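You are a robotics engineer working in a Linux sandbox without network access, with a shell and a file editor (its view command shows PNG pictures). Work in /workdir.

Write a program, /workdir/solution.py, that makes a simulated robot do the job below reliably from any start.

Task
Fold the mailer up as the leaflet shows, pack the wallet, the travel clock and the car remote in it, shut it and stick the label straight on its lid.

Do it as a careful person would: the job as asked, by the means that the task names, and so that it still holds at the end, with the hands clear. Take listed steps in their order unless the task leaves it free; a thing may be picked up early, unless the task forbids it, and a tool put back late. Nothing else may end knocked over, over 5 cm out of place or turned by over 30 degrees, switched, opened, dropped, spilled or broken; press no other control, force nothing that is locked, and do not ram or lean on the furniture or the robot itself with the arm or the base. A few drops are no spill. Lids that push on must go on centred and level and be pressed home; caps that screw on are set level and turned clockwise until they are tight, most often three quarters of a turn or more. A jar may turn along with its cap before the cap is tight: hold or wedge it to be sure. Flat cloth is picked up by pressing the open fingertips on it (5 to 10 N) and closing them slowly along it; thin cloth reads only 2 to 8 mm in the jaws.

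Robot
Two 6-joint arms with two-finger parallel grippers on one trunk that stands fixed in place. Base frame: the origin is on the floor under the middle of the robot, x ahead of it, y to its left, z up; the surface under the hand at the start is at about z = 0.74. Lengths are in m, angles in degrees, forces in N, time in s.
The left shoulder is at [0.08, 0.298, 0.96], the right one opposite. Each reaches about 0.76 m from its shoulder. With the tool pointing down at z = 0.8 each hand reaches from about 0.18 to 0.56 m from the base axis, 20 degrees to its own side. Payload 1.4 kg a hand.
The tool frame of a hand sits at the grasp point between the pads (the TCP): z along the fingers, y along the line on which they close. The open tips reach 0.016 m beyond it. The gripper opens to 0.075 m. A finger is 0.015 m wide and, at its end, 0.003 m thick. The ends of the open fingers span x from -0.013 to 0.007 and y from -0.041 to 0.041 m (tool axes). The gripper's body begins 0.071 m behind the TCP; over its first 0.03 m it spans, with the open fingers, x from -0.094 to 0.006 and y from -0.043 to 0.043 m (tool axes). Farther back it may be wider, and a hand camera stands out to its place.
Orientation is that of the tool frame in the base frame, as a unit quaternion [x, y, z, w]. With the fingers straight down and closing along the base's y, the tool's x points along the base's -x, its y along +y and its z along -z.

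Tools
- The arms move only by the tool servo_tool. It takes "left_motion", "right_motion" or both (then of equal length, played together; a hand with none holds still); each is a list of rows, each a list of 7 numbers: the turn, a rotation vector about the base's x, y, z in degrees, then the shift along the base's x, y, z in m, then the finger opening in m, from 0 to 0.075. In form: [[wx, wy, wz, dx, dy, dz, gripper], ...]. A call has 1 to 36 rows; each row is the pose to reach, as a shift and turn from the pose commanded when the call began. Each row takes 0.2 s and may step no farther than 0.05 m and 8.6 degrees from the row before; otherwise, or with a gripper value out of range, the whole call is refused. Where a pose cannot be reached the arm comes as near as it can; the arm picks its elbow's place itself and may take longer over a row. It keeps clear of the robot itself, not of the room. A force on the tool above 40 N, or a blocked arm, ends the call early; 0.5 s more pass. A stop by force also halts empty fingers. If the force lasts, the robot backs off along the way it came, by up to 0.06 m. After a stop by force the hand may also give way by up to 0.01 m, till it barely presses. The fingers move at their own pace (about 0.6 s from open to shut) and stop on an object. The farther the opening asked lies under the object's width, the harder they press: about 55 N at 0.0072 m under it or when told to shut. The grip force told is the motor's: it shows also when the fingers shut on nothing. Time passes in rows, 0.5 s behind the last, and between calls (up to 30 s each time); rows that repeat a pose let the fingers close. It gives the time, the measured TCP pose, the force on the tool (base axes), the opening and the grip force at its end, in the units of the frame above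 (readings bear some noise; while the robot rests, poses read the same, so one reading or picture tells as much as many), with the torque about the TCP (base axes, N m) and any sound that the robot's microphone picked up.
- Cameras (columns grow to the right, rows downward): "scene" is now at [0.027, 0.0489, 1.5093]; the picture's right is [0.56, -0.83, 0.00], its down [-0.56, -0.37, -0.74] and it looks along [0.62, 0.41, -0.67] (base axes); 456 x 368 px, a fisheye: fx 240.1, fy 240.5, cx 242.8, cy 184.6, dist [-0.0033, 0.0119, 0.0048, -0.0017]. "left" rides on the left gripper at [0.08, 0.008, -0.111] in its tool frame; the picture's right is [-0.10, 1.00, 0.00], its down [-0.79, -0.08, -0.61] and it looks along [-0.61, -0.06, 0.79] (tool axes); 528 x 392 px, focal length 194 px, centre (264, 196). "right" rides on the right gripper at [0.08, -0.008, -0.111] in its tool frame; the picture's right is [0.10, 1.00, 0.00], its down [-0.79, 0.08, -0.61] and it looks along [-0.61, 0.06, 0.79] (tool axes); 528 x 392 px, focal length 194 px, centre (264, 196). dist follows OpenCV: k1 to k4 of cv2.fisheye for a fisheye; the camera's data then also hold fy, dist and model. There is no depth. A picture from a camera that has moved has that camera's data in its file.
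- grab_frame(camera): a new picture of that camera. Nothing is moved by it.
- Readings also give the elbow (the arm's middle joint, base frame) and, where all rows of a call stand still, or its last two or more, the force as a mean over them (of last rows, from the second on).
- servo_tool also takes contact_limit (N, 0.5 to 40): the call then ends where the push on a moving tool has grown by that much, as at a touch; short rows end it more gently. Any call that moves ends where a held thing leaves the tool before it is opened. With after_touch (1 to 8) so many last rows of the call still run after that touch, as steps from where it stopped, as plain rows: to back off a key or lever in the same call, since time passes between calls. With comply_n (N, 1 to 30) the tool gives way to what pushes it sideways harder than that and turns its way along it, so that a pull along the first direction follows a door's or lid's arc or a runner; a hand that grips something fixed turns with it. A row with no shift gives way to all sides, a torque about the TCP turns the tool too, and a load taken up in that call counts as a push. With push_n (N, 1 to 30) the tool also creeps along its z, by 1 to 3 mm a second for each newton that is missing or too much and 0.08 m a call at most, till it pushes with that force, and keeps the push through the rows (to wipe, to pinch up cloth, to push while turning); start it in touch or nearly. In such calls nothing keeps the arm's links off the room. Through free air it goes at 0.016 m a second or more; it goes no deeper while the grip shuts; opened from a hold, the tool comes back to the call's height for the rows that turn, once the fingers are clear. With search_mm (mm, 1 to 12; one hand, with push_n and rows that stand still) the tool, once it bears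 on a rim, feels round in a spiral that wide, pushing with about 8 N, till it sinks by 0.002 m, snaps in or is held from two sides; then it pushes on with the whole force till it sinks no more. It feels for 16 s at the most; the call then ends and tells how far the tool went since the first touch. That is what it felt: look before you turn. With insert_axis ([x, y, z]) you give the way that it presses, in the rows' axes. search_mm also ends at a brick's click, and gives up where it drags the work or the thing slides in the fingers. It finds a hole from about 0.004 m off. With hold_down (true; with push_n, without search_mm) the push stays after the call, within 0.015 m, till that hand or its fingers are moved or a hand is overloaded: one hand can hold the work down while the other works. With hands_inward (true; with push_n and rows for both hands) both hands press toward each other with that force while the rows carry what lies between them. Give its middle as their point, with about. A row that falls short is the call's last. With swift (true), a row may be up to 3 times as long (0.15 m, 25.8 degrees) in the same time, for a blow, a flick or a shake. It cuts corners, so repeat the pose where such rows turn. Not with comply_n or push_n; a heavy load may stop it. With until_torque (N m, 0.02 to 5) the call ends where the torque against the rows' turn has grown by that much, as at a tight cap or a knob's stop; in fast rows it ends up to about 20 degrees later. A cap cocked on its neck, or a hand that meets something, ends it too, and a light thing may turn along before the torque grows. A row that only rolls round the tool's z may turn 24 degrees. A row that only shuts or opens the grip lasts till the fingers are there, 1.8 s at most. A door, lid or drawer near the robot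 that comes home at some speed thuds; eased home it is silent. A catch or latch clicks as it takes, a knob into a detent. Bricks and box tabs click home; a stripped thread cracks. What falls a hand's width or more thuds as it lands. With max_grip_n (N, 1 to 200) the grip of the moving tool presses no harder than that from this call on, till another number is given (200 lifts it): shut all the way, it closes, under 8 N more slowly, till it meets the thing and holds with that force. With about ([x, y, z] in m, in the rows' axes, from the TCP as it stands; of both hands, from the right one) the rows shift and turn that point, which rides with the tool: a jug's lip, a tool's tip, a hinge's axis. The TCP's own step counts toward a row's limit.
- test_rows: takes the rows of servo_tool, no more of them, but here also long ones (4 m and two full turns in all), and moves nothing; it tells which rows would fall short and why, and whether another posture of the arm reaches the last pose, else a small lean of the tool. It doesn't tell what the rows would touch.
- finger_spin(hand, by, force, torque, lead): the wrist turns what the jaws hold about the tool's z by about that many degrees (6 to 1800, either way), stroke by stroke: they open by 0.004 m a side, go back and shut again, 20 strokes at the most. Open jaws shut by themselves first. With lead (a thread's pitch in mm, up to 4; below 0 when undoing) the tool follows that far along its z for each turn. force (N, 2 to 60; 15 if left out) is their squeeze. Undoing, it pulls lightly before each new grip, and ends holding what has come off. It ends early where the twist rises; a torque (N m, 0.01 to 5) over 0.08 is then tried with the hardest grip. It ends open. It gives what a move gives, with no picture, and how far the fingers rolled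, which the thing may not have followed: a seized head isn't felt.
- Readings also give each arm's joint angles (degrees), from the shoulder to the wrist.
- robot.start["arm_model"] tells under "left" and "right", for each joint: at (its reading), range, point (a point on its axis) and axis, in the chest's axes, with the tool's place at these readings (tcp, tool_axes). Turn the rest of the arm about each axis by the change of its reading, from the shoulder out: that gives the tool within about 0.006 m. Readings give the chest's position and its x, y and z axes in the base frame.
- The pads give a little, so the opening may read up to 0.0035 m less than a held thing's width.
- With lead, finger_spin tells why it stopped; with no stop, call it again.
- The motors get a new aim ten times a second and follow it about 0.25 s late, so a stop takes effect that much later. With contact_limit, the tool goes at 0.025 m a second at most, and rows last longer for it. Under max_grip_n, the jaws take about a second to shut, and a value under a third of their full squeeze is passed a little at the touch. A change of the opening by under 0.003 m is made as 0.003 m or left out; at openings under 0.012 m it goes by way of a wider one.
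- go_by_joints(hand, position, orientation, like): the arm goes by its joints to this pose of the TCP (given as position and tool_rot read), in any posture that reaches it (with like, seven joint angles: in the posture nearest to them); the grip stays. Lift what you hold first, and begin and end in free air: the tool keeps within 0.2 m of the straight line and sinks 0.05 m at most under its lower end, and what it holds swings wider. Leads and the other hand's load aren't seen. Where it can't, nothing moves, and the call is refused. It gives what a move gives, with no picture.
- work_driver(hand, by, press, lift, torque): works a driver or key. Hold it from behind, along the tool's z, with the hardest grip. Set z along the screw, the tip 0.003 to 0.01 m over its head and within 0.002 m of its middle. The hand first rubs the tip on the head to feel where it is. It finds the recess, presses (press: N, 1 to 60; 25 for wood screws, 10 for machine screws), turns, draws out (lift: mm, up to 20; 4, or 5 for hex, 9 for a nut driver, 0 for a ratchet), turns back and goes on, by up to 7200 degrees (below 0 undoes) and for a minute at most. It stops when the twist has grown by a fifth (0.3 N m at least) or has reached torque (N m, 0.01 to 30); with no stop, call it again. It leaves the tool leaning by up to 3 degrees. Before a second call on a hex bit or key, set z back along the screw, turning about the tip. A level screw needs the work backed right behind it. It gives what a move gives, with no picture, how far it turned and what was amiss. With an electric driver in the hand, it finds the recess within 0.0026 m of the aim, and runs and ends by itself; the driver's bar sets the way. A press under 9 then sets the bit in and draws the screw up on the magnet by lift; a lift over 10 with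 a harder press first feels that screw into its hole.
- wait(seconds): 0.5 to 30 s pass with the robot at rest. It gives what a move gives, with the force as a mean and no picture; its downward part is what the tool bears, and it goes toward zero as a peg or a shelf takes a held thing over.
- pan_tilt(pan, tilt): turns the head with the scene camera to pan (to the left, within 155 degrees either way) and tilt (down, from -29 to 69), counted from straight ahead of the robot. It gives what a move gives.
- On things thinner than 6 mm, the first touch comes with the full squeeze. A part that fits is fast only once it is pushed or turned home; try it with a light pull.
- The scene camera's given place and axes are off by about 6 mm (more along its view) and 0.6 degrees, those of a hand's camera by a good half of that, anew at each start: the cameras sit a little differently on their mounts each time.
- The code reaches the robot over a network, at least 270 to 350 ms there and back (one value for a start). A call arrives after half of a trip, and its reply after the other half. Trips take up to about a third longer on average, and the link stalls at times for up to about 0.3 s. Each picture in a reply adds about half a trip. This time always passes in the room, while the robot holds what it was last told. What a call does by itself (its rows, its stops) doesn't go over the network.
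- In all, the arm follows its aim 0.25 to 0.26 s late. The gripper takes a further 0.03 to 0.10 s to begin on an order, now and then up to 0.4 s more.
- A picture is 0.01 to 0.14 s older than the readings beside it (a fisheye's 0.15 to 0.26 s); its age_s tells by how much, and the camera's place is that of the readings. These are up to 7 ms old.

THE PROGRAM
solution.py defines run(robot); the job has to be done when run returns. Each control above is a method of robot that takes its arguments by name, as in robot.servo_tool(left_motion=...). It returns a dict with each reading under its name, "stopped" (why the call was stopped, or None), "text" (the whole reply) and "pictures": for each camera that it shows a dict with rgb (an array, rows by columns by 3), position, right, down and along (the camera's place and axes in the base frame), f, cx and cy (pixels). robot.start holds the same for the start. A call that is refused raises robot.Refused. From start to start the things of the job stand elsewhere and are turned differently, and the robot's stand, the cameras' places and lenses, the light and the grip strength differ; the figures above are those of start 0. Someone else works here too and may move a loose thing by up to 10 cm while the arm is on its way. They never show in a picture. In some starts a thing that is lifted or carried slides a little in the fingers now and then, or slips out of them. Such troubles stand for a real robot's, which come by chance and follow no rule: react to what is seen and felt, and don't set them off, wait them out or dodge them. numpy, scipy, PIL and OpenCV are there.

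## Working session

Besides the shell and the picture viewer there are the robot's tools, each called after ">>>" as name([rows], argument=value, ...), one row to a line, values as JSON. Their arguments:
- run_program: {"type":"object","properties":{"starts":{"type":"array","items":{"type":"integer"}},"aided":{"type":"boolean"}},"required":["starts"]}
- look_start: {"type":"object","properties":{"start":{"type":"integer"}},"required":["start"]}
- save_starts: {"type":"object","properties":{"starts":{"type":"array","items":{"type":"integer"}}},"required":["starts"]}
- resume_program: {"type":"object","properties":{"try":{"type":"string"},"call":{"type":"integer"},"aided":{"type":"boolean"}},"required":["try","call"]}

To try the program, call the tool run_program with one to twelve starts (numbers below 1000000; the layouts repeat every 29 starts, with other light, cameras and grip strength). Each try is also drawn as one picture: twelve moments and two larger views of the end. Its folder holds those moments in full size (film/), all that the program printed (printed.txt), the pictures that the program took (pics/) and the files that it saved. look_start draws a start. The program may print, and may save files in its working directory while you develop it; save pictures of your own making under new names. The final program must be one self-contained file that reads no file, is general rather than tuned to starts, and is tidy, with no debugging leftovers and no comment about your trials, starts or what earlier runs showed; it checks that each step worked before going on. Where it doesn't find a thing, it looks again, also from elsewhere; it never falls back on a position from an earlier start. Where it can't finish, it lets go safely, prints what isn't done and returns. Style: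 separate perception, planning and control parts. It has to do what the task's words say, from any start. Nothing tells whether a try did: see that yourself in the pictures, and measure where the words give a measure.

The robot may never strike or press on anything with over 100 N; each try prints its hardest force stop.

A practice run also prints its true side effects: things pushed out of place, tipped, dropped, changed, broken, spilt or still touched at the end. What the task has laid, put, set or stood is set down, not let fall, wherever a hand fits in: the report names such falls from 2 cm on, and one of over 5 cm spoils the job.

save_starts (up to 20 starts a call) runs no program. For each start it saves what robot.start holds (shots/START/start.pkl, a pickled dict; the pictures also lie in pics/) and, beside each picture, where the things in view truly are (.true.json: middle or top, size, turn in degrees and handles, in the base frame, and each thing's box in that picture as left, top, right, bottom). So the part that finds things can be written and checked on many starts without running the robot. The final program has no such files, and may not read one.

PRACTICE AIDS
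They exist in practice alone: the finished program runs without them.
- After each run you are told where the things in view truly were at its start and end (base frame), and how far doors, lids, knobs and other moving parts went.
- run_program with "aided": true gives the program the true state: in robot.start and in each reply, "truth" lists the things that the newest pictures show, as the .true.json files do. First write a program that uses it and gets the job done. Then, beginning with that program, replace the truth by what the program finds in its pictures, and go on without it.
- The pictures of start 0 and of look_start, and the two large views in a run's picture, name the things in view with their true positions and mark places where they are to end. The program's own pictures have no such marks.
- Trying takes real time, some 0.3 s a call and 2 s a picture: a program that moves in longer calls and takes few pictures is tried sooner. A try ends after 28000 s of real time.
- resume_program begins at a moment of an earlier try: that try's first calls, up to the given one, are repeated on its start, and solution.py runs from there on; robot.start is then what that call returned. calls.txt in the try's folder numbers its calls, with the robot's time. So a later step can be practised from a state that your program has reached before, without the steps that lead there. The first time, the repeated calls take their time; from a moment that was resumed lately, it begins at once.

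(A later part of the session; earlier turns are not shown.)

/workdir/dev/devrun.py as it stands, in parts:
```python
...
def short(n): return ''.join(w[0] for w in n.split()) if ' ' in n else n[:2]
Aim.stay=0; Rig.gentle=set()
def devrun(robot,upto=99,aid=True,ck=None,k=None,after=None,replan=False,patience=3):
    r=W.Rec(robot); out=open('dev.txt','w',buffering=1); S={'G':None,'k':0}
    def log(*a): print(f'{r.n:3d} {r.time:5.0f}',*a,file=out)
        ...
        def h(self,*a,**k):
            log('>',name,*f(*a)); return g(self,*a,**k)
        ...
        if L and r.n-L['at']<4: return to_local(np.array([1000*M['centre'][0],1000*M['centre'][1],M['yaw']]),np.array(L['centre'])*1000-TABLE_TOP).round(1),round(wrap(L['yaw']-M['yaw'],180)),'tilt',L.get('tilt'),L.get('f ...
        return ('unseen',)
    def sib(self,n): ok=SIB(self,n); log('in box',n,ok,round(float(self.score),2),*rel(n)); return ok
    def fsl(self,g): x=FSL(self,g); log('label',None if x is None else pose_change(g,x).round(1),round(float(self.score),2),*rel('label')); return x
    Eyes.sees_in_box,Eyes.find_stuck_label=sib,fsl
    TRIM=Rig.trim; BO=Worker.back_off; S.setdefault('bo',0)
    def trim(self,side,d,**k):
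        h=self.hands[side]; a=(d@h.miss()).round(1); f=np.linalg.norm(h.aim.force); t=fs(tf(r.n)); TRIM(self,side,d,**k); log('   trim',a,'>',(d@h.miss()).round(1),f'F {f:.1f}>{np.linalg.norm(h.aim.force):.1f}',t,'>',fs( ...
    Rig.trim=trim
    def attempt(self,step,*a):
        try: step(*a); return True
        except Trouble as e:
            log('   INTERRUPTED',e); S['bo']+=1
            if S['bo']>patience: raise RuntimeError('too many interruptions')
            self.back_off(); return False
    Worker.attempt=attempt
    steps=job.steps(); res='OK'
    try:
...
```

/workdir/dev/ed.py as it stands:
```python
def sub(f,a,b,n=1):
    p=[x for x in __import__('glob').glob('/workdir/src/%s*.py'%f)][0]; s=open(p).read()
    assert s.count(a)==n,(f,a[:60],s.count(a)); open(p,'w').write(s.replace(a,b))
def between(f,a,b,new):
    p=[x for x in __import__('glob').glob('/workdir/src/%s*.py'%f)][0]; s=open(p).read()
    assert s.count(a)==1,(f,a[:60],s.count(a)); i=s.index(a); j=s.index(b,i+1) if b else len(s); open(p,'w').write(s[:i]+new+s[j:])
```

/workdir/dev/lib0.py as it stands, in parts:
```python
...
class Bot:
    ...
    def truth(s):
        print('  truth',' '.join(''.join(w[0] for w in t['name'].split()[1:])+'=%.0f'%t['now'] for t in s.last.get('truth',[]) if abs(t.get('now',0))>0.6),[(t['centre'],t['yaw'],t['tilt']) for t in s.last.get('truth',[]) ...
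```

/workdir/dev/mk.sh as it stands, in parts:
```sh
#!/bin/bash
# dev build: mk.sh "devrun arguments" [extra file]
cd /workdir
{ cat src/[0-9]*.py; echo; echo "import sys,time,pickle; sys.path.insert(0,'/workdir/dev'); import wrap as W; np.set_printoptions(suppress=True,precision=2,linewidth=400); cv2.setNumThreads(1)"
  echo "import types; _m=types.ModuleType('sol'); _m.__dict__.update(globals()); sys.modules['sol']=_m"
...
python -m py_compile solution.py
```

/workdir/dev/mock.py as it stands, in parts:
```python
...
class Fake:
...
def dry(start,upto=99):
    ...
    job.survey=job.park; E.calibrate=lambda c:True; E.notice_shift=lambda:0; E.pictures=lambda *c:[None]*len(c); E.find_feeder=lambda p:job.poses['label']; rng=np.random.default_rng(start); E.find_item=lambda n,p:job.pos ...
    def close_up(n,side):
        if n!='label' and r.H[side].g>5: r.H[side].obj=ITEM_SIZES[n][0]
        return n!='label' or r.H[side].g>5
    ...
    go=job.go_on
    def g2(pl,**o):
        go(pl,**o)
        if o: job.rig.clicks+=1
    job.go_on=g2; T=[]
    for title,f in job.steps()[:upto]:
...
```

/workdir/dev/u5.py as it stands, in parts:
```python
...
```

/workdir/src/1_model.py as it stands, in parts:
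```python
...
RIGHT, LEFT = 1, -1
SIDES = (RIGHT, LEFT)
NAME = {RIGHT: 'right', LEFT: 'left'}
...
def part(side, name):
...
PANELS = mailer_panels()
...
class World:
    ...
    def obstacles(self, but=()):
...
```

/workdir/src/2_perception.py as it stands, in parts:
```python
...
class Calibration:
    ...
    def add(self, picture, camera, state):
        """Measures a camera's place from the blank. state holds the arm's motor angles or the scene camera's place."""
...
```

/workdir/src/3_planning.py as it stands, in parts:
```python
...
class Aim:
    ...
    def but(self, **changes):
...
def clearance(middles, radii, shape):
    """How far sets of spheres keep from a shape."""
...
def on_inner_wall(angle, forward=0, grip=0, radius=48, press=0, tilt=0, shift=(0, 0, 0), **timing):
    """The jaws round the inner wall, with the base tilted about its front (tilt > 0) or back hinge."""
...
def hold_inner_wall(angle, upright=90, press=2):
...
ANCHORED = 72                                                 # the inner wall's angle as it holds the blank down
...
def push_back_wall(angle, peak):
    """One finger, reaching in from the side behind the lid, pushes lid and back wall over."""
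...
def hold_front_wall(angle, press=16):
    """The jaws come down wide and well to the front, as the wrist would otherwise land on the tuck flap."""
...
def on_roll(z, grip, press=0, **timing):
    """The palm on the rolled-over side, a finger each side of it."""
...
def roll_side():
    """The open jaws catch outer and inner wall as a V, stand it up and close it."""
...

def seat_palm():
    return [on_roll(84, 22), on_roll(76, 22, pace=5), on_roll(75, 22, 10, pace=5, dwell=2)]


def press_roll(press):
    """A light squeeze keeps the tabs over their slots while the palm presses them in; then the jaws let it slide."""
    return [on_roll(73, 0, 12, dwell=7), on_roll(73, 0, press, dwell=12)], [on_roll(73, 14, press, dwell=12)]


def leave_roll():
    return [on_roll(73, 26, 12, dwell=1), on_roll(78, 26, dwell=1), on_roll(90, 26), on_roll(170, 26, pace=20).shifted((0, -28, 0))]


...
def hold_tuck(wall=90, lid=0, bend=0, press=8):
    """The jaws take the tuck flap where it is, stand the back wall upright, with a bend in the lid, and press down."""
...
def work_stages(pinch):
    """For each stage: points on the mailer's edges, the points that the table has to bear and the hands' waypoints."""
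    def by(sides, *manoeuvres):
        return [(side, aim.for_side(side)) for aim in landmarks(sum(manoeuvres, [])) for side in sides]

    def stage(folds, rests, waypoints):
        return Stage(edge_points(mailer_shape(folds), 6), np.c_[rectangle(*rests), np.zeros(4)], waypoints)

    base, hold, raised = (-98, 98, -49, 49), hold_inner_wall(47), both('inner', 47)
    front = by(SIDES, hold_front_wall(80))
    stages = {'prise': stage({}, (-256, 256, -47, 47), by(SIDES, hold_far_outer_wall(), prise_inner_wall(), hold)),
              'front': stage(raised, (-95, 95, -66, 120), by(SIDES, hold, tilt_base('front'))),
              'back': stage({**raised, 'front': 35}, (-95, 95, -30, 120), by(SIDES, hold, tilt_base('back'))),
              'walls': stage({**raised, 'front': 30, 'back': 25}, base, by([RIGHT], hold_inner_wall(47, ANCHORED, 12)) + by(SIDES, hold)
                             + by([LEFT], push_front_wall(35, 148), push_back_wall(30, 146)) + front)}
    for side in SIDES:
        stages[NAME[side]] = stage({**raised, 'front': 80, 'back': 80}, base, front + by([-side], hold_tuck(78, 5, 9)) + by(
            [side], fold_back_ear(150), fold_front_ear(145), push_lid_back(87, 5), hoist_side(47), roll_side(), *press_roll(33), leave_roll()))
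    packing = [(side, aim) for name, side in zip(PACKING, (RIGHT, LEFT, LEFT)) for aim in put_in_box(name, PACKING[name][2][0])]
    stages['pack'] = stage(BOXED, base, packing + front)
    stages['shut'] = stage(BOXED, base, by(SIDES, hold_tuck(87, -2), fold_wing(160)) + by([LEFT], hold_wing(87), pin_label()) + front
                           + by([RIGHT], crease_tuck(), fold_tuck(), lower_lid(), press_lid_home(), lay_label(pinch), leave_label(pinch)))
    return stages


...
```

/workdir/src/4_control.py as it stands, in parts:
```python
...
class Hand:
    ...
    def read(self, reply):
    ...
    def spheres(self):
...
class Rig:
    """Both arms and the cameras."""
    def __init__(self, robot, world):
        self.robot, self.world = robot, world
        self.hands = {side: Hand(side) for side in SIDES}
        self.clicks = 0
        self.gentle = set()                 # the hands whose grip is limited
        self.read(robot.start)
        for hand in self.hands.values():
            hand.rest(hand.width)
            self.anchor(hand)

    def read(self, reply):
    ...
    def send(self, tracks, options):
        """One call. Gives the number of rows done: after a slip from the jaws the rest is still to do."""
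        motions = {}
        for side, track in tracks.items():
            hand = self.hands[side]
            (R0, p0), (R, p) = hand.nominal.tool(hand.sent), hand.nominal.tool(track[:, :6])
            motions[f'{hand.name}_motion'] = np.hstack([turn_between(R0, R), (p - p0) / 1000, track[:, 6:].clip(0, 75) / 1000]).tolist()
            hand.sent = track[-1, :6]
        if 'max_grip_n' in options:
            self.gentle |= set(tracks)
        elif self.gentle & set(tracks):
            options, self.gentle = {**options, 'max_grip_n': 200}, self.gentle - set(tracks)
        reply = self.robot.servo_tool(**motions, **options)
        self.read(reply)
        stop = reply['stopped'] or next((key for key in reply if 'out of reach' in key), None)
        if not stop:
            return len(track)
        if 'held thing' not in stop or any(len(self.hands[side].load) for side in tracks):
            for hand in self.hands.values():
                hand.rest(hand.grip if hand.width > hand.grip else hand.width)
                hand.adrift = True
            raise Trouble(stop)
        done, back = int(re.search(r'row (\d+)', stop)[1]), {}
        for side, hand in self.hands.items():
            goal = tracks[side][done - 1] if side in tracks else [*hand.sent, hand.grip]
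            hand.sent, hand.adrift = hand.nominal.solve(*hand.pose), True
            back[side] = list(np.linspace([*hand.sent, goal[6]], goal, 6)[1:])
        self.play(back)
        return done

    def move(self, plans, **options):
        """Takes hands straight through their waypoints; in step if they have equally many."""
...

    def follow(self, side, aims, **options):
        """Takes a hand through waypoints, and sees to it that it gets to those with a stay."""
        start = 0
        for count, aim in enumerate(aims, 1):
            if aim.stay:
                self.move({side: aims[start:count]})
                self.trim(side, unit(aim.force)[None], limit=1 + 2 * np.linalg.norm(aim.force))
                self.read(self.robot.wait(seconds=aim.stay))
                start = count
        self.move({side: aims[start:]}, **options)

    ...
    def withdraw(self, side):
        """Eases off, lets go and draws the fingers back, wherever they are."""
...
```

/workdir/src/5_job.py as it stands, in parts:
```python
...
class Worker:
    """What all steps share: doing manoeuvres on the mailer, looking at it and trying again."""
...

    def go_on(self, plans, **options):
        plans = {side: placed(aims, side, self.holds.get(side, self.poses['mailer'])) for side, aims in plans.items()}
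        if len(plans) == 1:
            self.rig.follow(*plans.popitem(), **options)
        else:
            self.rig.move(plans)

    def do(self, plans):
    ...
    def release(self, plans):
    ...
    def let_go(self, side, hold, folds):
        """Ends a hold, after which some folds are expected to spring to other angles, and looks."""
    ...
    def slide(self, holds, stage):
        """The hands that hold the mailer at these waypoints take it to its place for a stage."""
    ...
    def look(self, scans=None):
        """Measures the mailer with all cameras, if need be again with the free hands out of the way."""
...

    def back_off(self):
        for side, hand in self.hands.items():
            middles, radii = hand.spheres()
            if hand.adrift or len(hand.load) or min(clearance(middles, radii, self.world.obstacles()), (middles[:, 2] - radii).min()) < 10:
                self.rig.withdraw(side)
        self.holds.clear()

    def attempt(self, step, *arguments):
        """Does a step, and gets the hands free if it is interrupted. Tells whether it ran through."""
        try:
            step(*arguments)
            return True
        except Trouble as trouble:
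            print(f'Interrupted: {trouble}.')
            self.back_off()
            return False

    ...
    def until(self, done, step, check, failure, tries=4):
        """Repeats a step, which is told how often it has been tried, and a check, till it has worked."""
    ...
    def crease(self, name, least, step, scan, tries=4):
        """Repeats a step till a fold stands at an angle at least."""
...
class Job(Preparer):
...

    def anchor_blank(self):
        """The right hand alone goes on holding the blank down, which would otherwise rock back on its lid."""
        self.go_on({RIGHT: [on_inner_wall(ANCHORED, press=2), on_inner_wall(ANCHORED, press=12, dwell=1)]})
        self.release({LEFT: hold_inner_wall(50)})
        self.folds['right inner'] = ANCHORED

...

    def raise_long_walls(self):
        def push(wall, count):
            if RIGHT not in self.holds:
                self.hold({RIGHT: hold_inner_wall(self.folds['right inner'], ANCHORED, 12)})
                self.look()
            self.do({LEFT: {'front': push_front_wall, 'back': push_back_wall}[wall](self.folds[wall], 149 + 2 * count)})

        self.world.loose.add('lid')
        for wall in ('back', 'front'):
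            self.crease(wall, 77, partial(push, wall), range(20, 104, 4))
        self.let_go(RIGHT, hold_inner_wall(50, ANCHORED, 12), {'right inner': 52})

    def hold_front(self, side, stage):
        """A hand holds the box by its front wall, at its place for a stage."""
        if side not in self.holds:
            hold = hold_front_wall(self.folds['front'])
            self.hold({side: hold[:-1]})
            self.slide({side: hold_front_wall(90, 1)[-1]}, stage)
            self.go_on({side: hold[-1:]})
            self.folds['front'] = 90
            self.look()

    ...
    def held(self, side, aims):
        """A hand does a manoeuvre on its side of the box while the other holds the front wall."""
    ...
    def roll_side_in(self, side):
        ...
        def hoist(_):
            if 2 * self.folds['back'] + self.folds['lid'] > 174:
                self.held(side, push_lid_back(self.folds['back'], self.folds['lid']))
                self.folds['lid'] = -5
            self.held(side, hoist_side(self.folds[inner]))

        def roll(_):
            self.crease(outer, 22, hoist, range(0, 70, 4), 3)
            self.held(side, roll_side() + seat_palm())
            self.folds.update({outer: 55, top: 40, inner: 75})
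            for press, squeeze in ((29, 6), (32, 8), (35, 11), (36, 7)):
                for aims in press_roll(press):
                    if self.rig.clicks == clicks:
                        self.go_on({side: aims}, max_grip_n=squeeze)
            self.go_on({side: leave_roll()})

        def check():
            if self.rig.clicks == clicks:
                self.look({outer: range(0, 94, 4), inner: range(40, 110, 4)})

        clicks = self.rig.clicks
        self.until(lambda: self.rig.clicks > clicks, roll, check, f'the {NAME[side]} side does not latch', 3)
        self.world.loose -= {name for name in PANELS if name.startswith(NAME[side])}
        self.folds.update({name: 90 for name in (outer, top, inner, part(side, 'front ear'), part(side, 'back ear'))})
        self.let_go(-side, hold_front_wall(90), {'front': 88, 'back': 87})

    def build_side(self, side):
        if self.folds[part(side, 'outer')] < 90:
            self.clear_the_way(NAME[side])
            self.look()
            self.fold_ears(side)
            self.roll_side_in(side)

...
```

>>> resume_program(try="118_start7", call=255, aided=true)

```text
start 7: the program ran to its end; ended at 770 s after 25 calls; force stops 0; side effects: none; picture: runs/120_start7/film.png
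truly, at the start (base frame, m): mailer middle [0.26, 0.121, 0.741], turned -111.0 degrees; wallet middle [0.243, 0.495, 0.748], turned 13.0 degrees; mailer inside top [0.264, 0.119, 0.743], turned -111.0 degrees; travel clock middle [0.438, 0.455, 0.748], turned -3.0 degrees; car remote middle [0.379, -0.253, 0.748], turned 9.0 degrees; label middle [0.514, -0.169, 0.815], turned -53.0 degrees; mailer left outer wall middle [0.309, 0.246, 0.741], turned to -0.0 degrees (shut 90.0, open 0.0); mailer left wall top middle [0.323, 0.282, 0.741], turned to -0.0 degrees (shut 90.0, open 0.0); mailer left front ear middle [0.225, 0.259, 0.741], turned to -0.0 degrees (shut 90.0, open 0.0); mailer left inner wall middle [0.336, 0.317, 0.741], turned to -0.0 degrees (shut 90.0, open 0.0); mailer left back ear middle [0.38, 0.199, 0.741], turned to 0.0 degrees (shut 90.0, open 0.0); mailer front wall middle [0.181, 0.151, 0.741], turned to -0.0 degrees (shut 90.0, open 0.0); mailer back wall middle [0.339, 0.09, 0.741], turned to -0.0 degrees (shut 90.0, open 0.0); mailer left lid wing middle [0.456, 0.166, 0.741], turned to 0.0 degrees (shut 90.0, open 0.0); mailer lid middle [0.416, 0.06, 0.741], turned to -0.0 degrees (shut 90.0, open 0.0); mailer right front ear middle [0.14, 0.042, 0.741], turned to -0.0 degrees (shut 90.0, open 0.0)
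truly, at the end (base frame, m): mailer middle [0.38, 0.133, 0.742], turned -81.0 degrees; wallet middle [0.243, 0.495, 0.748], turned 13.0 degrees; mailer inside top [0.384, 0.134, 0.743], turned -81.0 degrees; travel clock middle [0.438, 0.455, 0.748], turned -3.0 degrees; car remote middle [0.379, -0.253, 0.748], turned 9.0 degrees; label middle [0.514, -0.169, 0.815], turned -53.0 degrees; mailer left inner wall middle [0.349, 0.327, 0.77], turned to 53.4 degrees (shut 90.0, open 0.0); mailer left lid wing middle [0.41, 0.252, 0.859], turned to 0.0 degrees (shut 90.0, open 0.0); mailer left wall top middle [0.352, 0.304, 0.742], turned to 1.1 degrees (shut 90.0, open 0.0); mailer left front ear middle [0.313, 0.24, 0.775], turned to -1.0 degrees (shut 90.0, open 0.0); mailer left outer wall middle [0.359, 0.265, 0.742], turned to -0.0 degrees (shut 90.0, open 0.0); mailer left back ear middle [0.411, 0.256, 0.775], turned to -1.2 degrees (shut 90.0, open 0.0); mailer tuck flap middle [0.424, 0.14, 0.939], turned to 0.2 degrees (shut 90.0, open 0.0)
truly, parts that move: mailer left outer wall turns from 90 (shut) to 0 (open) degrees: -0 at the start, -0.1 to 0.3 on the way, -0 at the end; mailer left wall top turns from 90 (shut) to 0 (open) degrees: -0 at the start, -0 to 1.1 on the way, 1.1 at the end; mailer left front ear turns from 90 (shut) to 0 (open) degrees: -0 at the start, -1 to -0 on the way, -1 at the end; mailer left inner wall turns from 90 (shut) to 0 (open) degrees: -0 at the start, -0 to 53.4 on the way, 53.4 at the end; mailer left back ear turns from 90 (shut) to 0 (open) degrees: 0 at the start, -1.2 to 0 on the way, -1.2 at the end; mailer front wall turns from 90 (shut) to 0 (open) degrees: -0 at the start, -0 to 89.9 on the way, 89.9 at the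 end; mailer back wall turns from 90 (shut) to 0 (open) degrees: -0 at the start, -0 to 88.1 on the way, 88.1 at the end; mailer left lid wing turns from 90 (shut) to 0 (open) degrees: 0 at the start, 0 to 0 on the way, 0 at the end
OK 770
```

```bash
cd /workdir; cat runs/120_start7/dev.txt | cut -c1-200
```

```text
258   713    STOP stopped in row 29 (right hand): the held thing left the tool; the commanded pose is now the measured one
260   716    STOP stopped in row 4 (right hand): the held thing left the tool; the commanded pose is now the measured one
262   722 seated w22.0 G0.0 F10 i123.0 b78.9 0
263   723 low w14.0 G0.0 F14 i116.4 b79.0 0
264   725 squeeze 9.5 w9.2 G7.1 F15 i114.5 b79.0 0
265   729 high w9.2 G7.2 F28 i108.6 b79.0 0
266   731 open w14.0 G0.1 F27 i101.2 b79.2 0
267   734 low w14.0 G0.1 F14 i100.2 b79.4 0
268   736 squeeze 9 w8.4 G57.1 F14 i100.5 b79.7 0
269   740 high w8.4 G57.3 F26 i100.5 b80.1 0
270   742    NOTE heard click
270   742 open w14.4 G0.1 F26 i95.8 b80.5 1
271   747 > back_off
276   755 end fr=90 lfe=-1 lo=-0 ba=88 lbe=-1 rw=0 lt=1 li=5 lw=0 li=53 tu=0 rt=84 [319.2  85.1  75. ] 28 tilt 0 [0.815, 0.816]
280   770 END OK
```

```bash
cd /workdir; cat > /tmp/x1.py <<'E'
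def exp(job,r,log):
    side=RIGHT; h=job.hands[side]
    def st(tag): 
        g=lambda x:r.truth.get('mailer '+x,{}).get('now',np.nan); s=NAME[side]
        log(tag,f"w{job.hands[side].width:.1f} G{r.last[s+'_gripper_force']} F{r.last[s+'_contact_force'][2]:.0f} i{g(s+' inner wall'):.1f} b{g('back wall'):.1f}",job.rig.clicks)
    for w in (14,9.5,14,9.1,14,9,14,8,14,6,0,8,0,5,0,10):
        job.rig.move({side:[h.aim.but(grip=w,dwell=3)]}); st(f'air {w}')
    job.held(side, roll_side() + seat_palm()); st('seated')
    for w in (14,10.5,14,10,14,9.5,14,9.1,14,9.0,14,9.5,14):
        job.go_on({side:[on_roll(73,w,12,dwell=4)]}); st(f'squeeze {w}')
    job.go_on({side: leave_roll()})
E
dev/mk.sh "aid=False,ck='/workdir/runs/118_start7/cl255.pkl',upto=0,after=exp" /tmp/x1.py
```

```text
(no output)
```

>>> resume_program(try="118_start7", call=255, aided=true)

```text
start 7: the program ran to its end; ended at 808 s after 46 calls; force stops 0; side effects: none; picture: runs/121_start7/film.png
truly, at the start (base frame, m): mailer middle [0.26, 0.121, 0.741], turned -111.0 degrees; wallet middle [0.243, 0.495, 0.748], turned 13.0 degrees; mailer inside top [0.264, 0.119, 0.743], turned -111.0 degrees; travel clock middle [0.438, 0.455, 0.748], turned -3.0 degrees; car remote middle [0.379, -0.253, 0.748], turned 9.0 degrees; label middle [0.514, -0.169, 0.815], turned -53.0 degrees; mailer left outer wall middle [0.309, 0.246, 0.741], turned to -0.0 degrees (shut 90.0, open 0.0); mailer left wall top middle [0.323, 0.282, 0.741], turned to -0.0 degrees (shut 90.0, open 0.0); mailer left front ear middle [0.225, 0.259, 0.741], turned to -0.0 degrees (shut 90.0, open 0.0); mailer left inner wall middle [0.336, 0.317, 0.741], turned to -0.0 degrees (shut 90.0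, open 0.0); mailer left back ear middle [0.38, 0.199, 0.741], turned to 0.0 degrees (shut 90.0, open 0.0); mailer front wall middle [0.181, 0.151, 0.741], turned to -0.0 degrees (shut 90.0, open 0.0); mailer back wall middle [0.339, 0.09, 0.741], turned to -0.0 degrees (shut 90.0, open 0.0); mailer left lid wing middle [0.456, 0.166, 0.741], turned to 0.0 degrees (shut 90.0, open 0.0); mailer lid middle [0.416, 0.06, 0.741], turned to -0.0 degrees (shut 90.0, open 0.0); mailer right front ear middle [0.14, 0.042, 0.741], turned to -0.0 degrees (shut 90.0, open 0.0)
truly, at the end (base frame, m): mailer middle [0.379, 0.133, 0.742], turned -81.0 degrees; wallet middle [0.243, 0.495, 0.748], turned 13.0 degrees; mailer inside top [0.383, 0.134, 0.743], turned -81.0 degrees; travel clock middle [0.438, 0.455, 0.748], turned -3.0 degrees; car remote middle [0.379, -0.253, 0.748], turned 9.0 degrees; label middle [0.514, -0.169, 0.815], turned -53.0 degrees; mailer left inner wall middle [0.349, 0.327, 0.77], turned to 53.4 degrees (shut 90.0, open 0.0); mailer left lid wing middle [0.428, 0.255, 0.857], turned to 0.0 degrees (shut 90.0, open 0.0); mailer left front ear middle [0.31, 0.24, 0.775], turned to -1.0 degrees (shut 90.0, open 0.0); mailer left wall top middle [0.353, 0.304, 0.742], turned to 1.1 degrees (shut 90.0, open 0.0); mailer left outer wall middle [0.359, 0.265, 0.742], turned to -0.0 degrees (shut 90.0, open 0.0); mailer left back ear middle [0.417, 0.257, 0.775], turned to -1.2 degrees (shut 90.0, open 0.0); mailer tuck flap middle [0.452, 0.144, 0.937], turned to 0.2 degrees (shut 90.0, open 0.0)
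truly, parts that move: mailer left outer wall turns from 90 (shut) to 0 (open) degrees: -0 at the start, -0 to 0.1 on the way, -0 at the end; mailer left wall top turns from 90 (shut) to 0 (open) degrees: -0 at the start, -0 to 1.1 on the way, 1.1 at the end; mailer left front ear turns from 90 (shut) to 0 (open) degrees: -0 at the start, -1 to -0 on the way, -1 at the end; mailer left inner wall turns from 90 (shut) to 0 (open) degrees: -0 at the start, -0 to 53.4 on the way, 53.4 at the end; mailer left back ear turns from 90 (shut) to 0 (open) degrees: 0 at the start, -1.2 to 0 on the way, -1.2 at the end; mailer front wall turns from 90 (shut) to 0 (open) degrees: -0 at the start, -0 to 90.1 on the way, 85.5 at the end; mailer back wall turns from 90 (shut) to 0 (open) degrees: -0 at the start, -0 to 79.2 on the way, 79 at the end; mailer left lid wing turns from 90 (shut) to 0 (open) degrees: 0 at the start, 0 to 0 on the way, 0 at the end
OK 808
```

```bash
cd /workdir; cat runs/121_start7/dev.txt | cut -c1-200
```

```text
256   696 air 14 w14.4 G0.1 F0 i51.4 b79.2 0
257   698 air 9.5 w8.8 G0.0 F0 i51.4 b79.2 0
258   700 air 14 w14.0 G0.1 F-0 i51.4 b79.2 0
259   702 air 9.1 w9.6 G0.1 F0 i51.4 b79.2 0
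260   703 air 14 w13.6 G0.0 F0 i51.4 b79.2 0
261   705 air 9 w9.6 G0.2 F0 i51.4 b79.2 0
262   707 air 14 w14.4 G0.1 F-0 i51.4 b79.2 0
263   708 air 8 w8.8 G0.2 F-0 i51.4 b79.2 0
264   710 air 14 w14.0 G0.0 F1 i51.4 b79.2 0
265   712 air 6 w5.6 G0.1 F-1 i51.4 b79.2 0
266   714 air 0 w0.0 G43.6 F1 i51.4 b79.2 0
267   716 air 8 w8.0 G0.0 F0 i51.4 b79.2 0
268   718 air 0 w0.0 G44.1 F0 i51.4 b79.2 0
269   719 air 5 w6.0 G0.0 F0 i51.4 b79.2 0
270   721 air 0 w0.0 G43.9 F0 i51.4 b79.2 0
271   723 air 10 w10.0 G0.0 F0 i51.4 b79.2 0
275   746 seated w22.0 G1.1 F9 i125.5 b78.9 0
276   748    STOP stopped in row 5 (right hand): the held thing left the tool; the commanded pose is now the measured one
277   750 squeeze 14 w14.0 G0.0 F13 i120.2 b78.9 0
278   752 squeeze 10.5 w10.0 G0.6 F13 i119.2 b78.9 0
279   754 squeeze 14 w14.0 G0.9 F14 i114.3 b78.9 0
280   761 squeeze 10 w10.0 G0.1 F13 i111.5 b78.9 0
281   762 squeeze 14 w14.0 G0.0 F11 i106.0 b78.9 0
282   764    STOP stopped in row 4 (right hand): the held thing left the tool; the commanded pose is now the measured one
284   767 squeeze 9.5 w9.2 G5.1 F12 i110.9 b79.0 0
285   769 squeeze 14 w14.4 G0.7 F13 i104.4 b79.0 0
286   771 squeeze 9.1 w9.2 G4.4 F12 i109.6 b79.0 0
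287   773 squeeze 14 w14.4 G0.5 F13 i104.4 b79.1 0
288   775 squeeze 9.0 w10.4 G9.0 F13 i109.7 b79.0 0
289   777 squeeze 14 w14.4 G0.3 F13 i109.0 b79.0 0
290   779 squeeze 9.5 w9.6 G3.7 F13 i109.5 b79.1 0
291   781 squeeze 14 w14.4 G0.1 F12 i107.8 b79.1 0
292   785 > back_off
297   793 end fr=86 lfe=-1 lo=-0 ri=73 lbe=-1 rw=0 lt=1 li=6 rfe=85 lw=0 li=53 rt=40 [319.4  86.1  75. ] 28 tilt 0 [0.815, 0.816]
301   808 END OK
```

```bash
cd /workdir; python - <<'E'
exec(open('/workdir/dev/ed.py').read())
between(3,"def seat_palm():","def leave_roll():",'''def seat_palm():
    return [on_roll(84, 16), on_roll(76, 16, pace=5), on_roll(75, 16, 8, pace=5, dwell=2)]


def press_roll(press, gap):
    """The jaws, all but shut on the roll, keep the tabs over their slots while the palm presses; then they let it slide."""
    return [on_roll(73, 14, 9), on_roll(73, gap, 9, dwell=4), on_roll(73, gap, press, dwell=6), on_roll(73, 14, press, dwell=6)]


''')
sub(3,"*press_roll(33), leave_roll()","press_roll(33, 9), leave_roll()")
sub(3,"push_back_wall(30, 146)","push_back_wall(30, 152)")
sub(5,"""            for press, squeeze in ((29, 6), (32, 8), (35, 11), (36, 7)):
                for aims in press_roll(press):
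                    if self.rig.clicks == clicks:
                        self.go_on({side: aims}, max_grip_n=squeeze)
""","""            for press, gap in zip(np.linspace(30, 36, 9), itertools.cycle((9.4, 9.1, 9.7))):
                if self.rig.clicks == clicks:
                    self.go_on({side: press_roll(press, gap)})
""")
sub(5,"self.folds['lid'] > 174","self.folds['lid'] > 177")
sub(5,"""        def push(wall, count):
""","""        def push(manoeuvre, wall, peak, count):
""")
sub(5,"""            self.do({LEFT: {'front': push_front_wall, 'back': push_back_wall}[wall](self.folds[wall], 149 + 2 * count)})
""","""            self.do({LEFT: manoeuvre(self.folds[wall], peak + 2 * count)})
""")
sub(5,"""        for wall in ('back', 'front'):
            self.crease(wall, 77, partial(push, wall), range(20, 104, 4))
""","""        for manoeuvre, wall, peak in ((push_back_wall, 'back', 154), (push_front_wall, 'front', 149)):
            self.crease(wall, 79, partial(push, manoeuvre, wall, peak), range(20, 104, 4))
""")
sub(4,"""        self.gentle = set()                 # the hands whose grip is limited
""","")
sub(4,"""        if 'max_grip_n' in options:
            self.gentle |= set(tracks)
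        elif self.gentle & set(tracks):
            options, self.gentle = {**options, 'max_grip_n': 200}, self.gentle - set(tracks)
""","")
sub(4,"def follow(self, side, aims, **options):","def follow(self, side, aims):")
sub(4,"self.move({side: aims[start:]}, **options)","self.move({side: aims[start:]})")
sub(5,"def go_on(self, plans, **options):","def go_on(self, plans):")
sub(5,"self.rig.follow(*plans.popitem(), **options)","self.rig.follow(*plans.popitem())")
E
python - <<'E'
p='/workdir/dev/mock.py'; s=open(p).read()
s=s.replace("""    def g2(pl,**o):
        go(pl,**o)
        if o: job.rig.clicks+=1
""","""    def g2(pl):
        go(pl)
        if any(a.force[2]<-28 for v in pl.values() for a in v): job.rig.clicks+=1
""").replace("def close_up(n,side):","def close_up(n,side,*a):")
open(p,'w').write(s)
p='/workdir/dev/devrun.py'; s=open(p).read()
s=s.replace("Aim.stay=0; Rig.gentle=set()\n","")
s=s.replace("    Rig.trim=trim\n","""    Rig.trim=trim; GO=Worker.go_on
    def go_on(self,plans):
        GO(self,plans)
        for side,v in plans.items():
            if any(a.force[2]<-28 for a in v):
                g=lambda x:r.truth.get('mailer '+x,{}).get('now',np.nan); s=NAME[side]
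                log(f"   press {s} {-v[-1].force[2]:.0f} {v[1].grip} F{r.last[s+'_contact_force'][2]:.0f} i{g(s+' inner wall'):.1f} b{g('back wall'):.1f}",self.rig.clicks)
    Worker.go_on=go_on
""")
open(p,'w').write(s)
E
grep -n "== 5" runs/118_start7/dev.txt; dev/mk.sh "aid=False,ck='/workdir/runs/118_start7/ck5.pkl',upto=8"; cat dev/res.sh
```

```text
20:161   434 == 5 raise the long walls
#!/bin/bash
cd /workdir
for d in runs/$1_start*; do echo "--- $d $(tail -1 $d/dev.txt | cut -c1-120)"; grep -E "INTERR|LOST|FAIL|raking|in box.*False" $d/dev.txt | cut -c1-170; grep -E " end | label \[" $d/dev.txt | cut -c1-170; done
```

>>> resume_program(try="118_start7", call=161, aided=true)

```text
start 7: the program ran to its end; ended at 595 s after 52 calls; force stops 0; side effects: none; picture: runs/122_start7/film.png
truly, at the start (base frame, m): mailer middle [0.26, 0.121, 0.741], turned -111.0 degrees; wallet middle [0.243, 0.495, 0.748], turned 13.0 degrees; mailer inside top [0.264, 0.119, 0.743], turned -111.0 degrees; travel clock middle [0.438, 0.455, 0.748], turned -3.0 degrees; car remote middle [0.379, -0.253, 0.748], turned 9.0 degrees; label middle [0.514, -0.169, 0.815], turned -53.0 degrees; mailer left outer wall middle [0.309, 0.246, 0.741], turned to -0.0 degrees (shut 90.0, open 0.0); mailer left wall top middle [0.323, 0.282, 0.741], turned to -0.0 degrees (shut 90.0, open 0.0); mailer left front ear middle [0.225, 0.259, 0.741], turned to -0.0 degrees (shut 90.0, open 0.0); mailer left inner wall middle [0.336, 0.317, 0.741], turned to -0.0 degrees (shut 90.0, open 0.0); mailer left back ear middle [0.38, 0.199, 0.741], turned to 0.0 degrees (shut 90.0, open 0.0); mailer front wall middle [0.181, 0.151, 0.741], turned to -0.0 degrees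 (shut 90.0, open 0.0); mailer back wall middle [0.339, 0.09, 0.741], turned to -0.0 degrees (shut 90.0, open 0.0); mailer left lid wing middle [0.456, 0.166, 0.741], turned to 0.0 degrees (shut 90.0, open 0.0); mailer lid middle [0.416, 0.06, 0.741], turned to -0.0 degrees (shut 90.0, open 0.0); mailer right front ear middle [0.14, 0.042, 0.741], turned to -0.0 degrees (shut 90.0, open 0.0)
truly, at the end (base frame, m): mailer middle [0.507, 0.149, 0.742], turned -109.0 degrees; wallet middle [0.243, 0.495, 0.748], turned 13.0 degrees; mailer inside top [0.511, 0.148, 0.743], turned -109.0 degrees; travel clock middle [0.438, 0.455, 0.748], turned -3.0 degrees; car remote middle [0.379, -0.253, 0.748], turned 9.0 degrees; label middle [0.514, -0.169, 0.815], turned -53.0 degrees; mailer left front ear middle [0.473, 0.284, 0.762], turned to 0.5 degrees (shut 90.0, open 0.0)
truly, parts that move: mailer left outer wall turns from 90 (shut) to 0 (open) degrees: -0 at the start, -0.2 to 4.1 on the way, -0.2 at the end; mailer left wall top turns from 90 (shut) to 0 (open) degrees: -0 at the start, -0 to 14.8 on the way, 0.5 at the end; mailer left front ear turns from 90 (shut) to 0 (open) degrees: -0 at the start, -0 to 0.5 on the way, 0.5 at the end; mailer left inner wall turns from 90 (shut) to 0 (open) degrees: -0 at the start, -0 to 86.8 on the way, 52.5 at the end; mailer left back ear turns from 90 (shut) to 0 (open) degrees: 0 at the start, -1.3 to 0.1 on the way, -0.8 at the end; mailer front wall turns from 90 (shut) to 0 (open) degrees: -0 at the start, -0 to 39.5 on the way, 36.8 at the end; mailer back wall turns from 90 (shut) to 0 (open) degrees: -0 at the start, -0 to 105.8 on the way, 78.9 at the end; mailer left lid wing turns from 90 (shut) to 0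 (open) degrees: 0 at the start, 0 to 0.1 on the way, 0.1 at the end
FAIL raise the long walls: RuntimeError('too many interruptions') 594
```

```bash
cd /workdir; cat runs/122_start7/dev.txt | cut -c1-190
```

```text
161   435 == 5 raise the long walls
164   454    trim [1.4] > [1.4] F 1.3>1.3 ri=72 rbe=-6 fr=37 > ri=72 rbe=-6 fr=37
171   476 look ['back'] [366. 173. -81.] moved [-1. -2.  0.] true ri=72 li=54 | est li=12 ba=78 fr=36 | err [0.4 2.1 0.4]  sh 0.80 0.2s 
174   489    NOTE left hand out of reach, approached as far as the arm can row 5 (row 5: the arm would meet the robot's body; short by 0.006 m and 1.0 degrees)
174   489    INTERRUPTED left hand out of reach, approached as far as the arm can
174   489 > back_off
176   498    NOTE left hand out of reach, approached as far as the arm can row 1 (row 1: the arm would meet the robot's body; short by 0.003 m and 1.0 degrees)
176   498    INTERRUPTED left hand out of reach, approached as far as the arm can
176   498 > back_off
185   515 look [] [403. 139. -90.] moved [ 37. -36.  -9.] true ri=52 li=53 li=11 | est ba=78 fr=35 | err [-0.6  1.2  0. ]  sh 0.88 0.1s 
191   528 look [] [404. 144. -90.] moved [ 2.  4. -0.] true ri=71 li=53 | est li=11 ba=78 fr=36 | err [-0.2  0.7 -0.3] ri=-6 sh 0.80 0.1s 
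194   542    trim [-1.5] > [-1.5] F 1.3>1.3 ri=72 rbe=-4 fr=37 > ri=72 rbe=-4 fr=37
195   552    INTERRUPTED the left hand cannot reach that far
195   552 > back_off
201   564 look ['back'] [ 493.  136. -108.] moved [ 89.  -8. -18.] true ri=52 li=52 | est li=14 ba=78 fr=34 | err [ 0.7  0.5 -0.1]  sh 0.87 0.4s 
207   577 look [] [ 497.  144. -109.] moved [ 3.  7. -1.] true ri=71 li=52 ba=79 | est li=13 fr=36 | err [-0.4  2.8  0.7] ri=-5 sh 0.74 0.1s 
207   577    INTERRUPTED the left hand cannot reach that far
207   577 FAIL raise the long walls: RuntimeError('too many interruptions') Traceback (most recent call last):
  File "solution.py", line 2413, in attempt
    try: step(*a); return True
         ~~~~^^^^
  File "solution.py", line 2157, in push
    self.do({LEFT: manoeuvre(self.folds[wall], peak + 2 * count)})
    ~~~~~~~^^^^^^^^^^^^^^^^^^^^^^^^^^^^^^^^^^^^^^^^^^^^^^^^^^^^^^^
  File "solution.py", line 1863, in do
    self.rig.travel(side, aims[0].for_side(side).placed(self.poses['mailer']))
    ~~~~~~~~~~~~~~~^^^^^^^^^^^^^^^^^^^^^^^^^^^^^^^^^^^^^^^^^^^^^^^^^^^^^^^^^^^
  File "solution.py", line 1799, in travel
    route = arm_route(hand, hand.solve(*aim.tool), max(aim.grip, hand.width), self.world.obstacles(but), self.hands[-side])
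                            ~~~~~~~~~~^^^^^^^^^^^
  File "solution.py", line 1650, in solve
    raise Trouble(f'the {self.name} hand cannot reach that far')
sol.Trouble: the left hand cannot reach that far

During handling of the above exception, another exception occurred:

Traceback (most recent call last):
  File "solution.py", line 2423, in devrun
    job.insist(f)
    ~~~~~~~~~~^^^
  File "solution.py", line 1933, in insist
    step()
    ~~~~^^
  File "solution.py", line 2161, in raise_long_walls
    self.crease(wall, 79, partial(push, manoeuvre, wall, peak), range(20, 104, 4))
    ~~~~~~~~~~~^^^^^^^^^^^^^^^^^^^^^^^^^^^^^^^^^^^^^^^^^^^^^^^^^^^^^^^^^^^^^^^^^^^
  File "solution.py", line 1951, in crease
    self.until(lambda: self.folds[name] >= least, step, check, f'the {name} panel does not stay folded', tries)
    ~~~~~~~~~~^^^^^^^^^^^^^^^^^^^^^^^^^^^^^^^^^^^^^^^^^^^^^^^^^^^^^^^^^^^^^^^^^^^^^^^^^^^^^^^^^^^^^^^^^^^^^^^^^
  File "solution.py", line 1940, in until
    self.attempt(step, count)
    ~~~~~~~~~~~~^^^^^^^^^^^^^
  File "solution.py", line 2416, in attempt
    if S['bo']>patience: raise RuntimeError('too many interruptions')
                         ^^^^^^^^^^^^^^^^^^^^^^^^^^^^^^^^^^^^^^^^^^^^
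RuntimeError: too many interruptions

207   577 > back_off
211   583 end ri=52 rt=1 ro=-0 rfe=0 rbe=-1 li=52 rw=0 lw=0 lfe=0 [298.4 110.1  75. ] 56 tilt 0 [0.815, 0.816]
213   594 END FAIL raise the long walls: RuntimeError('too many interruptions')
```

```bash
cd /workdir; python - <<'E'
exec(open('/workdir/dev/ed.py').read())
sub(3,"push_back_wall(30, 152)","push_back_wall(30, 148)")
sub(5,"self.folds['lid'] > 177","self.folds['lid'] > 175")
between(5,"    def raise_long_walls(self):","    def hold_front(self",'''    def raise_long_walls(self):
        def push(manoeuvre, wall, count):
            if RIGHT not in self.holds:
                self.hold({side: hold_inner_wall(self.folds[part(side, 'inner')], ANCHORED) for side in SIDES})
                self.slide({side: on_inner_wall(ANCHORED, press=1) for side in SIDES}, 'walls')
                self.anchor_blank(ANCHORED)
                self.look()
            self.do({LEFT: manoeuvre(self.folds[wall], 149 + min(count, 2))})

        self.world.loose.add('lid')
        for manoeuvre, wall in ((push_back_wall, 'back'), (push_front_wall, 'front')):
            self.crease(wall, 75, partial(push, manoeuvre, wall), range(20, 104, 4))
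        self.let_go(RIGHT, hold_inner_wall(50, ANCHORED, 12), {'right inner': 52})

''')
sub(5,"def anchor_blank(self):","def anchor_blank(self, upright=90):")
sub(5,"self.release({LEFT: hold_inner_wall(50)})","self.release({LEFT: hold_inner_wall(50, upright)})")
between(5,"        def roll(_):","    def build_side(",'''        def roll(_):
            self.crease(outer, 22, hoist, range(0, 70, 4), 3)
            self.held(side, roll_side() + seat_palm())
            self.folds.update({outer: 55, top: 40, inner: 75})
            hold = hold_front_wall(90)
            if self.folds['back'] < 84:     # the ear of a wall that leans back would prop the roll up
                self.release({-side: hold})
                self.hold({-side: hold_tuck(self.folds['back'], self.folds['lid'])})
                hold = hold_tuck(86, 3)
            for press, gap in zip(np.linspace(30, 36, 9), itertools.cycle((9.4, 9.1, 9.7))):
                if self.rig.clicks == clicks:
                    self.go_on({side: press_roll(press, gap)})
            self.go_on({side: leave_roll()})
            self.release({-side: hold})

        def check():
            if self.rig.clicks == clicks:
                self.look({outer: range(0, 94, 4), inner: range(40, 110, 4)})

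        clicks = self.rig.clicks
        self.until(lambda: self.rig.clicks > clicks, roll, check, f'the {NAME[side]} side does not latch', 3)
        self.world.loose -= {name for name in PANELS if name.startswith(NAME[side])}
        self.folds.update({name: 90 for name in (outer, top, inner, part(side, 'front ear'), part(side, 'back ear'))}, front=88, back=87)
        self.look()

''')
between(5,"    def back_off(self):","    def attempt(",'''    def back_off(self):
        """Gets the hands free of what they touch, last the one that holds the mailer."""
        for side in sorted(SIDES, key=lambda side: side in self.holds):
            hand = self.hands[side]
            middles, radii = hand.spheres()
            if hand.adrift or len(hand.load) or min(clearance(middles, radii, self.world.obstacles()), (middles[:, 2] - radii).min()) < 10:
                with contextlib.suppress(Trouble):
                    self.rig.withdraw(side)
        self.holds.clear()

''')
E
dev/mk.sh "aid=False,ck='/workdir/runs/118_start7/ck5.pkl',upto=8"; grep -h "moved \[" runs/11[578]_*/dev.txt | awk -F'moved \\[' '{split($2,a,"]"); gsub(/[.]/," ",a[1]); n=split(a[1],b," "); m=0; for(i=1;i<=n;i++){v=b[i]<0?-b[i]:b[i]; if(v>m)m=v}; if(m>11) print $0}' | cut -c1-150
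```

```text
 78   162 look [] [378. 122. -13.] moved [10. -6. 28.] true  | est  | err [0.6 0.4 0.1]  sh 0.89 0.4s 
 86   186 look [] [338. 108. -56.] moved [-6. -8. 19.] true  | est  | err [0.7 0.3 0.7]  sh 0.94 0.2s 
 72   136 look [] [308. 120. -81.] moved [-27.   5.   9.] true  | est  | err [-0.1 -0.5 -0.3]  sh 0.93 0.1s 
255   713 look [] [403.  14. -98.] moved [23. 19. -0.] true fr=90 li=54 ba=89 li=5 | est  | err [-23.2 -18.7   0.1] rt=5 ri=-4 sh 0.59 0.6s LOST
259   720 look [] [403.  14. -98.] moved [23. 19. -0.] true fr=90 ba=89 li=5 | est li=55 | err [-0.7  3.3  0.2] rt=5 ri=-4 sh 0.63 0.1s 
 93   189 look [] [410. 129.  37.] moved [-2. 14. 21.] true  | est  | err [0.7 0.5 0.6]  sh 0.76 0.2s 
102   214 look [] [390.  98.   6.] moved [-13.  12.  33.] true  | est  | err [ 1.1  1.  -0. ]  sh 0.76 0.2s 
111   240 look [] [379.  65. -25.] moved [-25.   7.  32.] true  | est  | err [ 1.6  0.2 -0.1]  sh 0.81 0.2s 
120   267 look [] [393.  40. -77.] moved [-17.   5.  13.] true  | est  | err [ 1.   0.9 -0.1]  sh 0.90 0.1s 
 79   170 look [] [500. 105. 146.] moved [  5.  20. -23.] true  | est  | err [ 0.2 -0.1 -0.6]  sh 0.96 0.2s 
 87   192 look [] [480.  87. 180.] moved [ 25.  16. -28.] true  | est  | err [ 1.   0.7 -0.9]  sh 0.87 0.3s 
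 95   215 look [] [ 452.   73. -149.] moved [ 19.  21. -31.] true  | est  | err [ 0.2  0.7 -0.3]  sh 0.86 0.3s 
103   239 look [] [ 415.   50. -104.] moved [  5.  15. -14.] true  | est  | err [ 0.8  1.2 -0.9]  sh 0.95 0.1s 
 90   199 look [] [352.   7. -89.] moved [-58. -28.   1.] true  | est  | err [-0.4  0.6  0.4]  sh 0.95 0.2s 
101   233 look [] [397.  30. -92.] moved [-13.  -5.  -2.] true  | est  | err [0.1 0.9 0.8]  sh 0.96 0.1s 
 83   171 look [] [376.  70. -95.] moved [-19.  -5.   3.] true  | est  | err [ 0.8 -1.7 -0.3]  sh 0.97 0.1s 
 72   140 look [] [410.  17. -83.] moved [ -0. -18.   7.] true  | est  | err [-0.3  0.6  0. ]  sh 0.94 0.1s 
```

>>> resume_program(try="118_start7", call=161, aided=true)

```text
start 7: the program ran to its end; ended at 969 s after 181 calls; force stops 0; side effects: none; picture: runs/123_start7/film.png
truly, at the start (base frame, m): mailer middle [0.26, 0.121, 0.741], turned -111.0 degrees; wallet middle [0.243, 0.495, 0.748], turned 13.0 degrees; mailer inside top [0.264, 0.119, 0.743], turned -111.0 degrees; travel clock middle [0.438, 0.455, 0.748], turned -3.0 degrees; car remote middle [0.379, -0.253, 0.748], turned 9.0 degrees; label middle [0.514, -0.169, 0.815], turned -53.0 degrees; mailer left outer wall middle [0.309, 0.246, 0.741], turned to -0.0 degrees (shut 90.0, open 0.0); mailer left wall top middle [0.323, 0.282, 0.741], turned to -0.0 degrees (shut 90.0, open 0.0); mailer left front ear middle [0.225, 0.259, 0.741], turned to -0.0 degrees (shut 90.0, open 0.0); mailer left inner wall middle [0.336, 0.317, 0.741], turned to -0.0 degrees (shut 90.0, open 0.0); mailer left back ear middle [0.38, 0.199, 0.741], turned to 0.0 degrees (shut 90.0, open 0.0); mailer front wall middle [0.181, 0.151, 0.741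], turned to -0.0 degrees (shut 90.0, open 0.0); mailer back wall middle [0.339, 0.09, 0.741], turned to -0.0 degrees (shut 90.0, open 0.0); mailer left lid wing middle [0.456, 0.166, 0.741], turned to 0.0 degrees (shut 90.0, open 0.0); mailer lid middle [0.416, 0.06, 0.741], turned to -0.0 degrees (shut 90.0, open 0.0); mailer right front ear middle [0.14, 0.042, 0.741], turned to -0.0 degrees (shut 90.0, open 0.0)
truly, at the end (base frame, m): mailer middle [0.395, -0.003, 0.741], turned -98.0 degrees; wallet middle [0.243, 0.495, 0.748], turned 13.0 degrees; mailer inside top [0.399, -0.003, 0.743], turned -98.0 degrees; travel clock middle [0.438, 0.455, 0.748], turned -3.0 degrees; car remote middle [0.379, -0.253, 0.748], turned 9.0 degrees; label middle [0.514, -0.169, 0.815], turned -53.0 degrees
truly, parts that move: mailer left outer wall turns from 90 (shut) to 0 (open) degrees: -0 at the start, -0.3 to 90.4 on the way, 89.6 at the end; mailer left wall top turns from 90 (shut) to 0 (open) degrees: -0 at the start, -0 to 90.7 on the way, 90.7 at the end; mailer left front ear turns from 90 (shut) to 0 (open) degrees: -0 at the start, -14.6 to 134.4 on the way, 89.4 at the end; mailer left inner wall turns from 90 (shut) to 0 (open) degrees: -0 at the start, -0 to 133.4 on the way, 88.7 at the end; mailer left back ear turns from 90 (shut) to 0 (open) degrees: 0 at the start, -1.3 to 149.2 on the way, 89.4 at the end; mailer front wall turns from 90 (shut) to 0 (open) degrees: -0 at the start, -0 to 143.5 on the way, 89.3 at the end; mailer back wall turns from 90 (shut) to 0 (open) degrees: -0 at the start, -0 to 90.1 on the way, 89.2 at the end; mailer left lid wing turns from 90 (shut) to 0 (open) degrees: 0 at the start, -2 to 4.7 on the way, 0.7 at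 the end
OK 968
```

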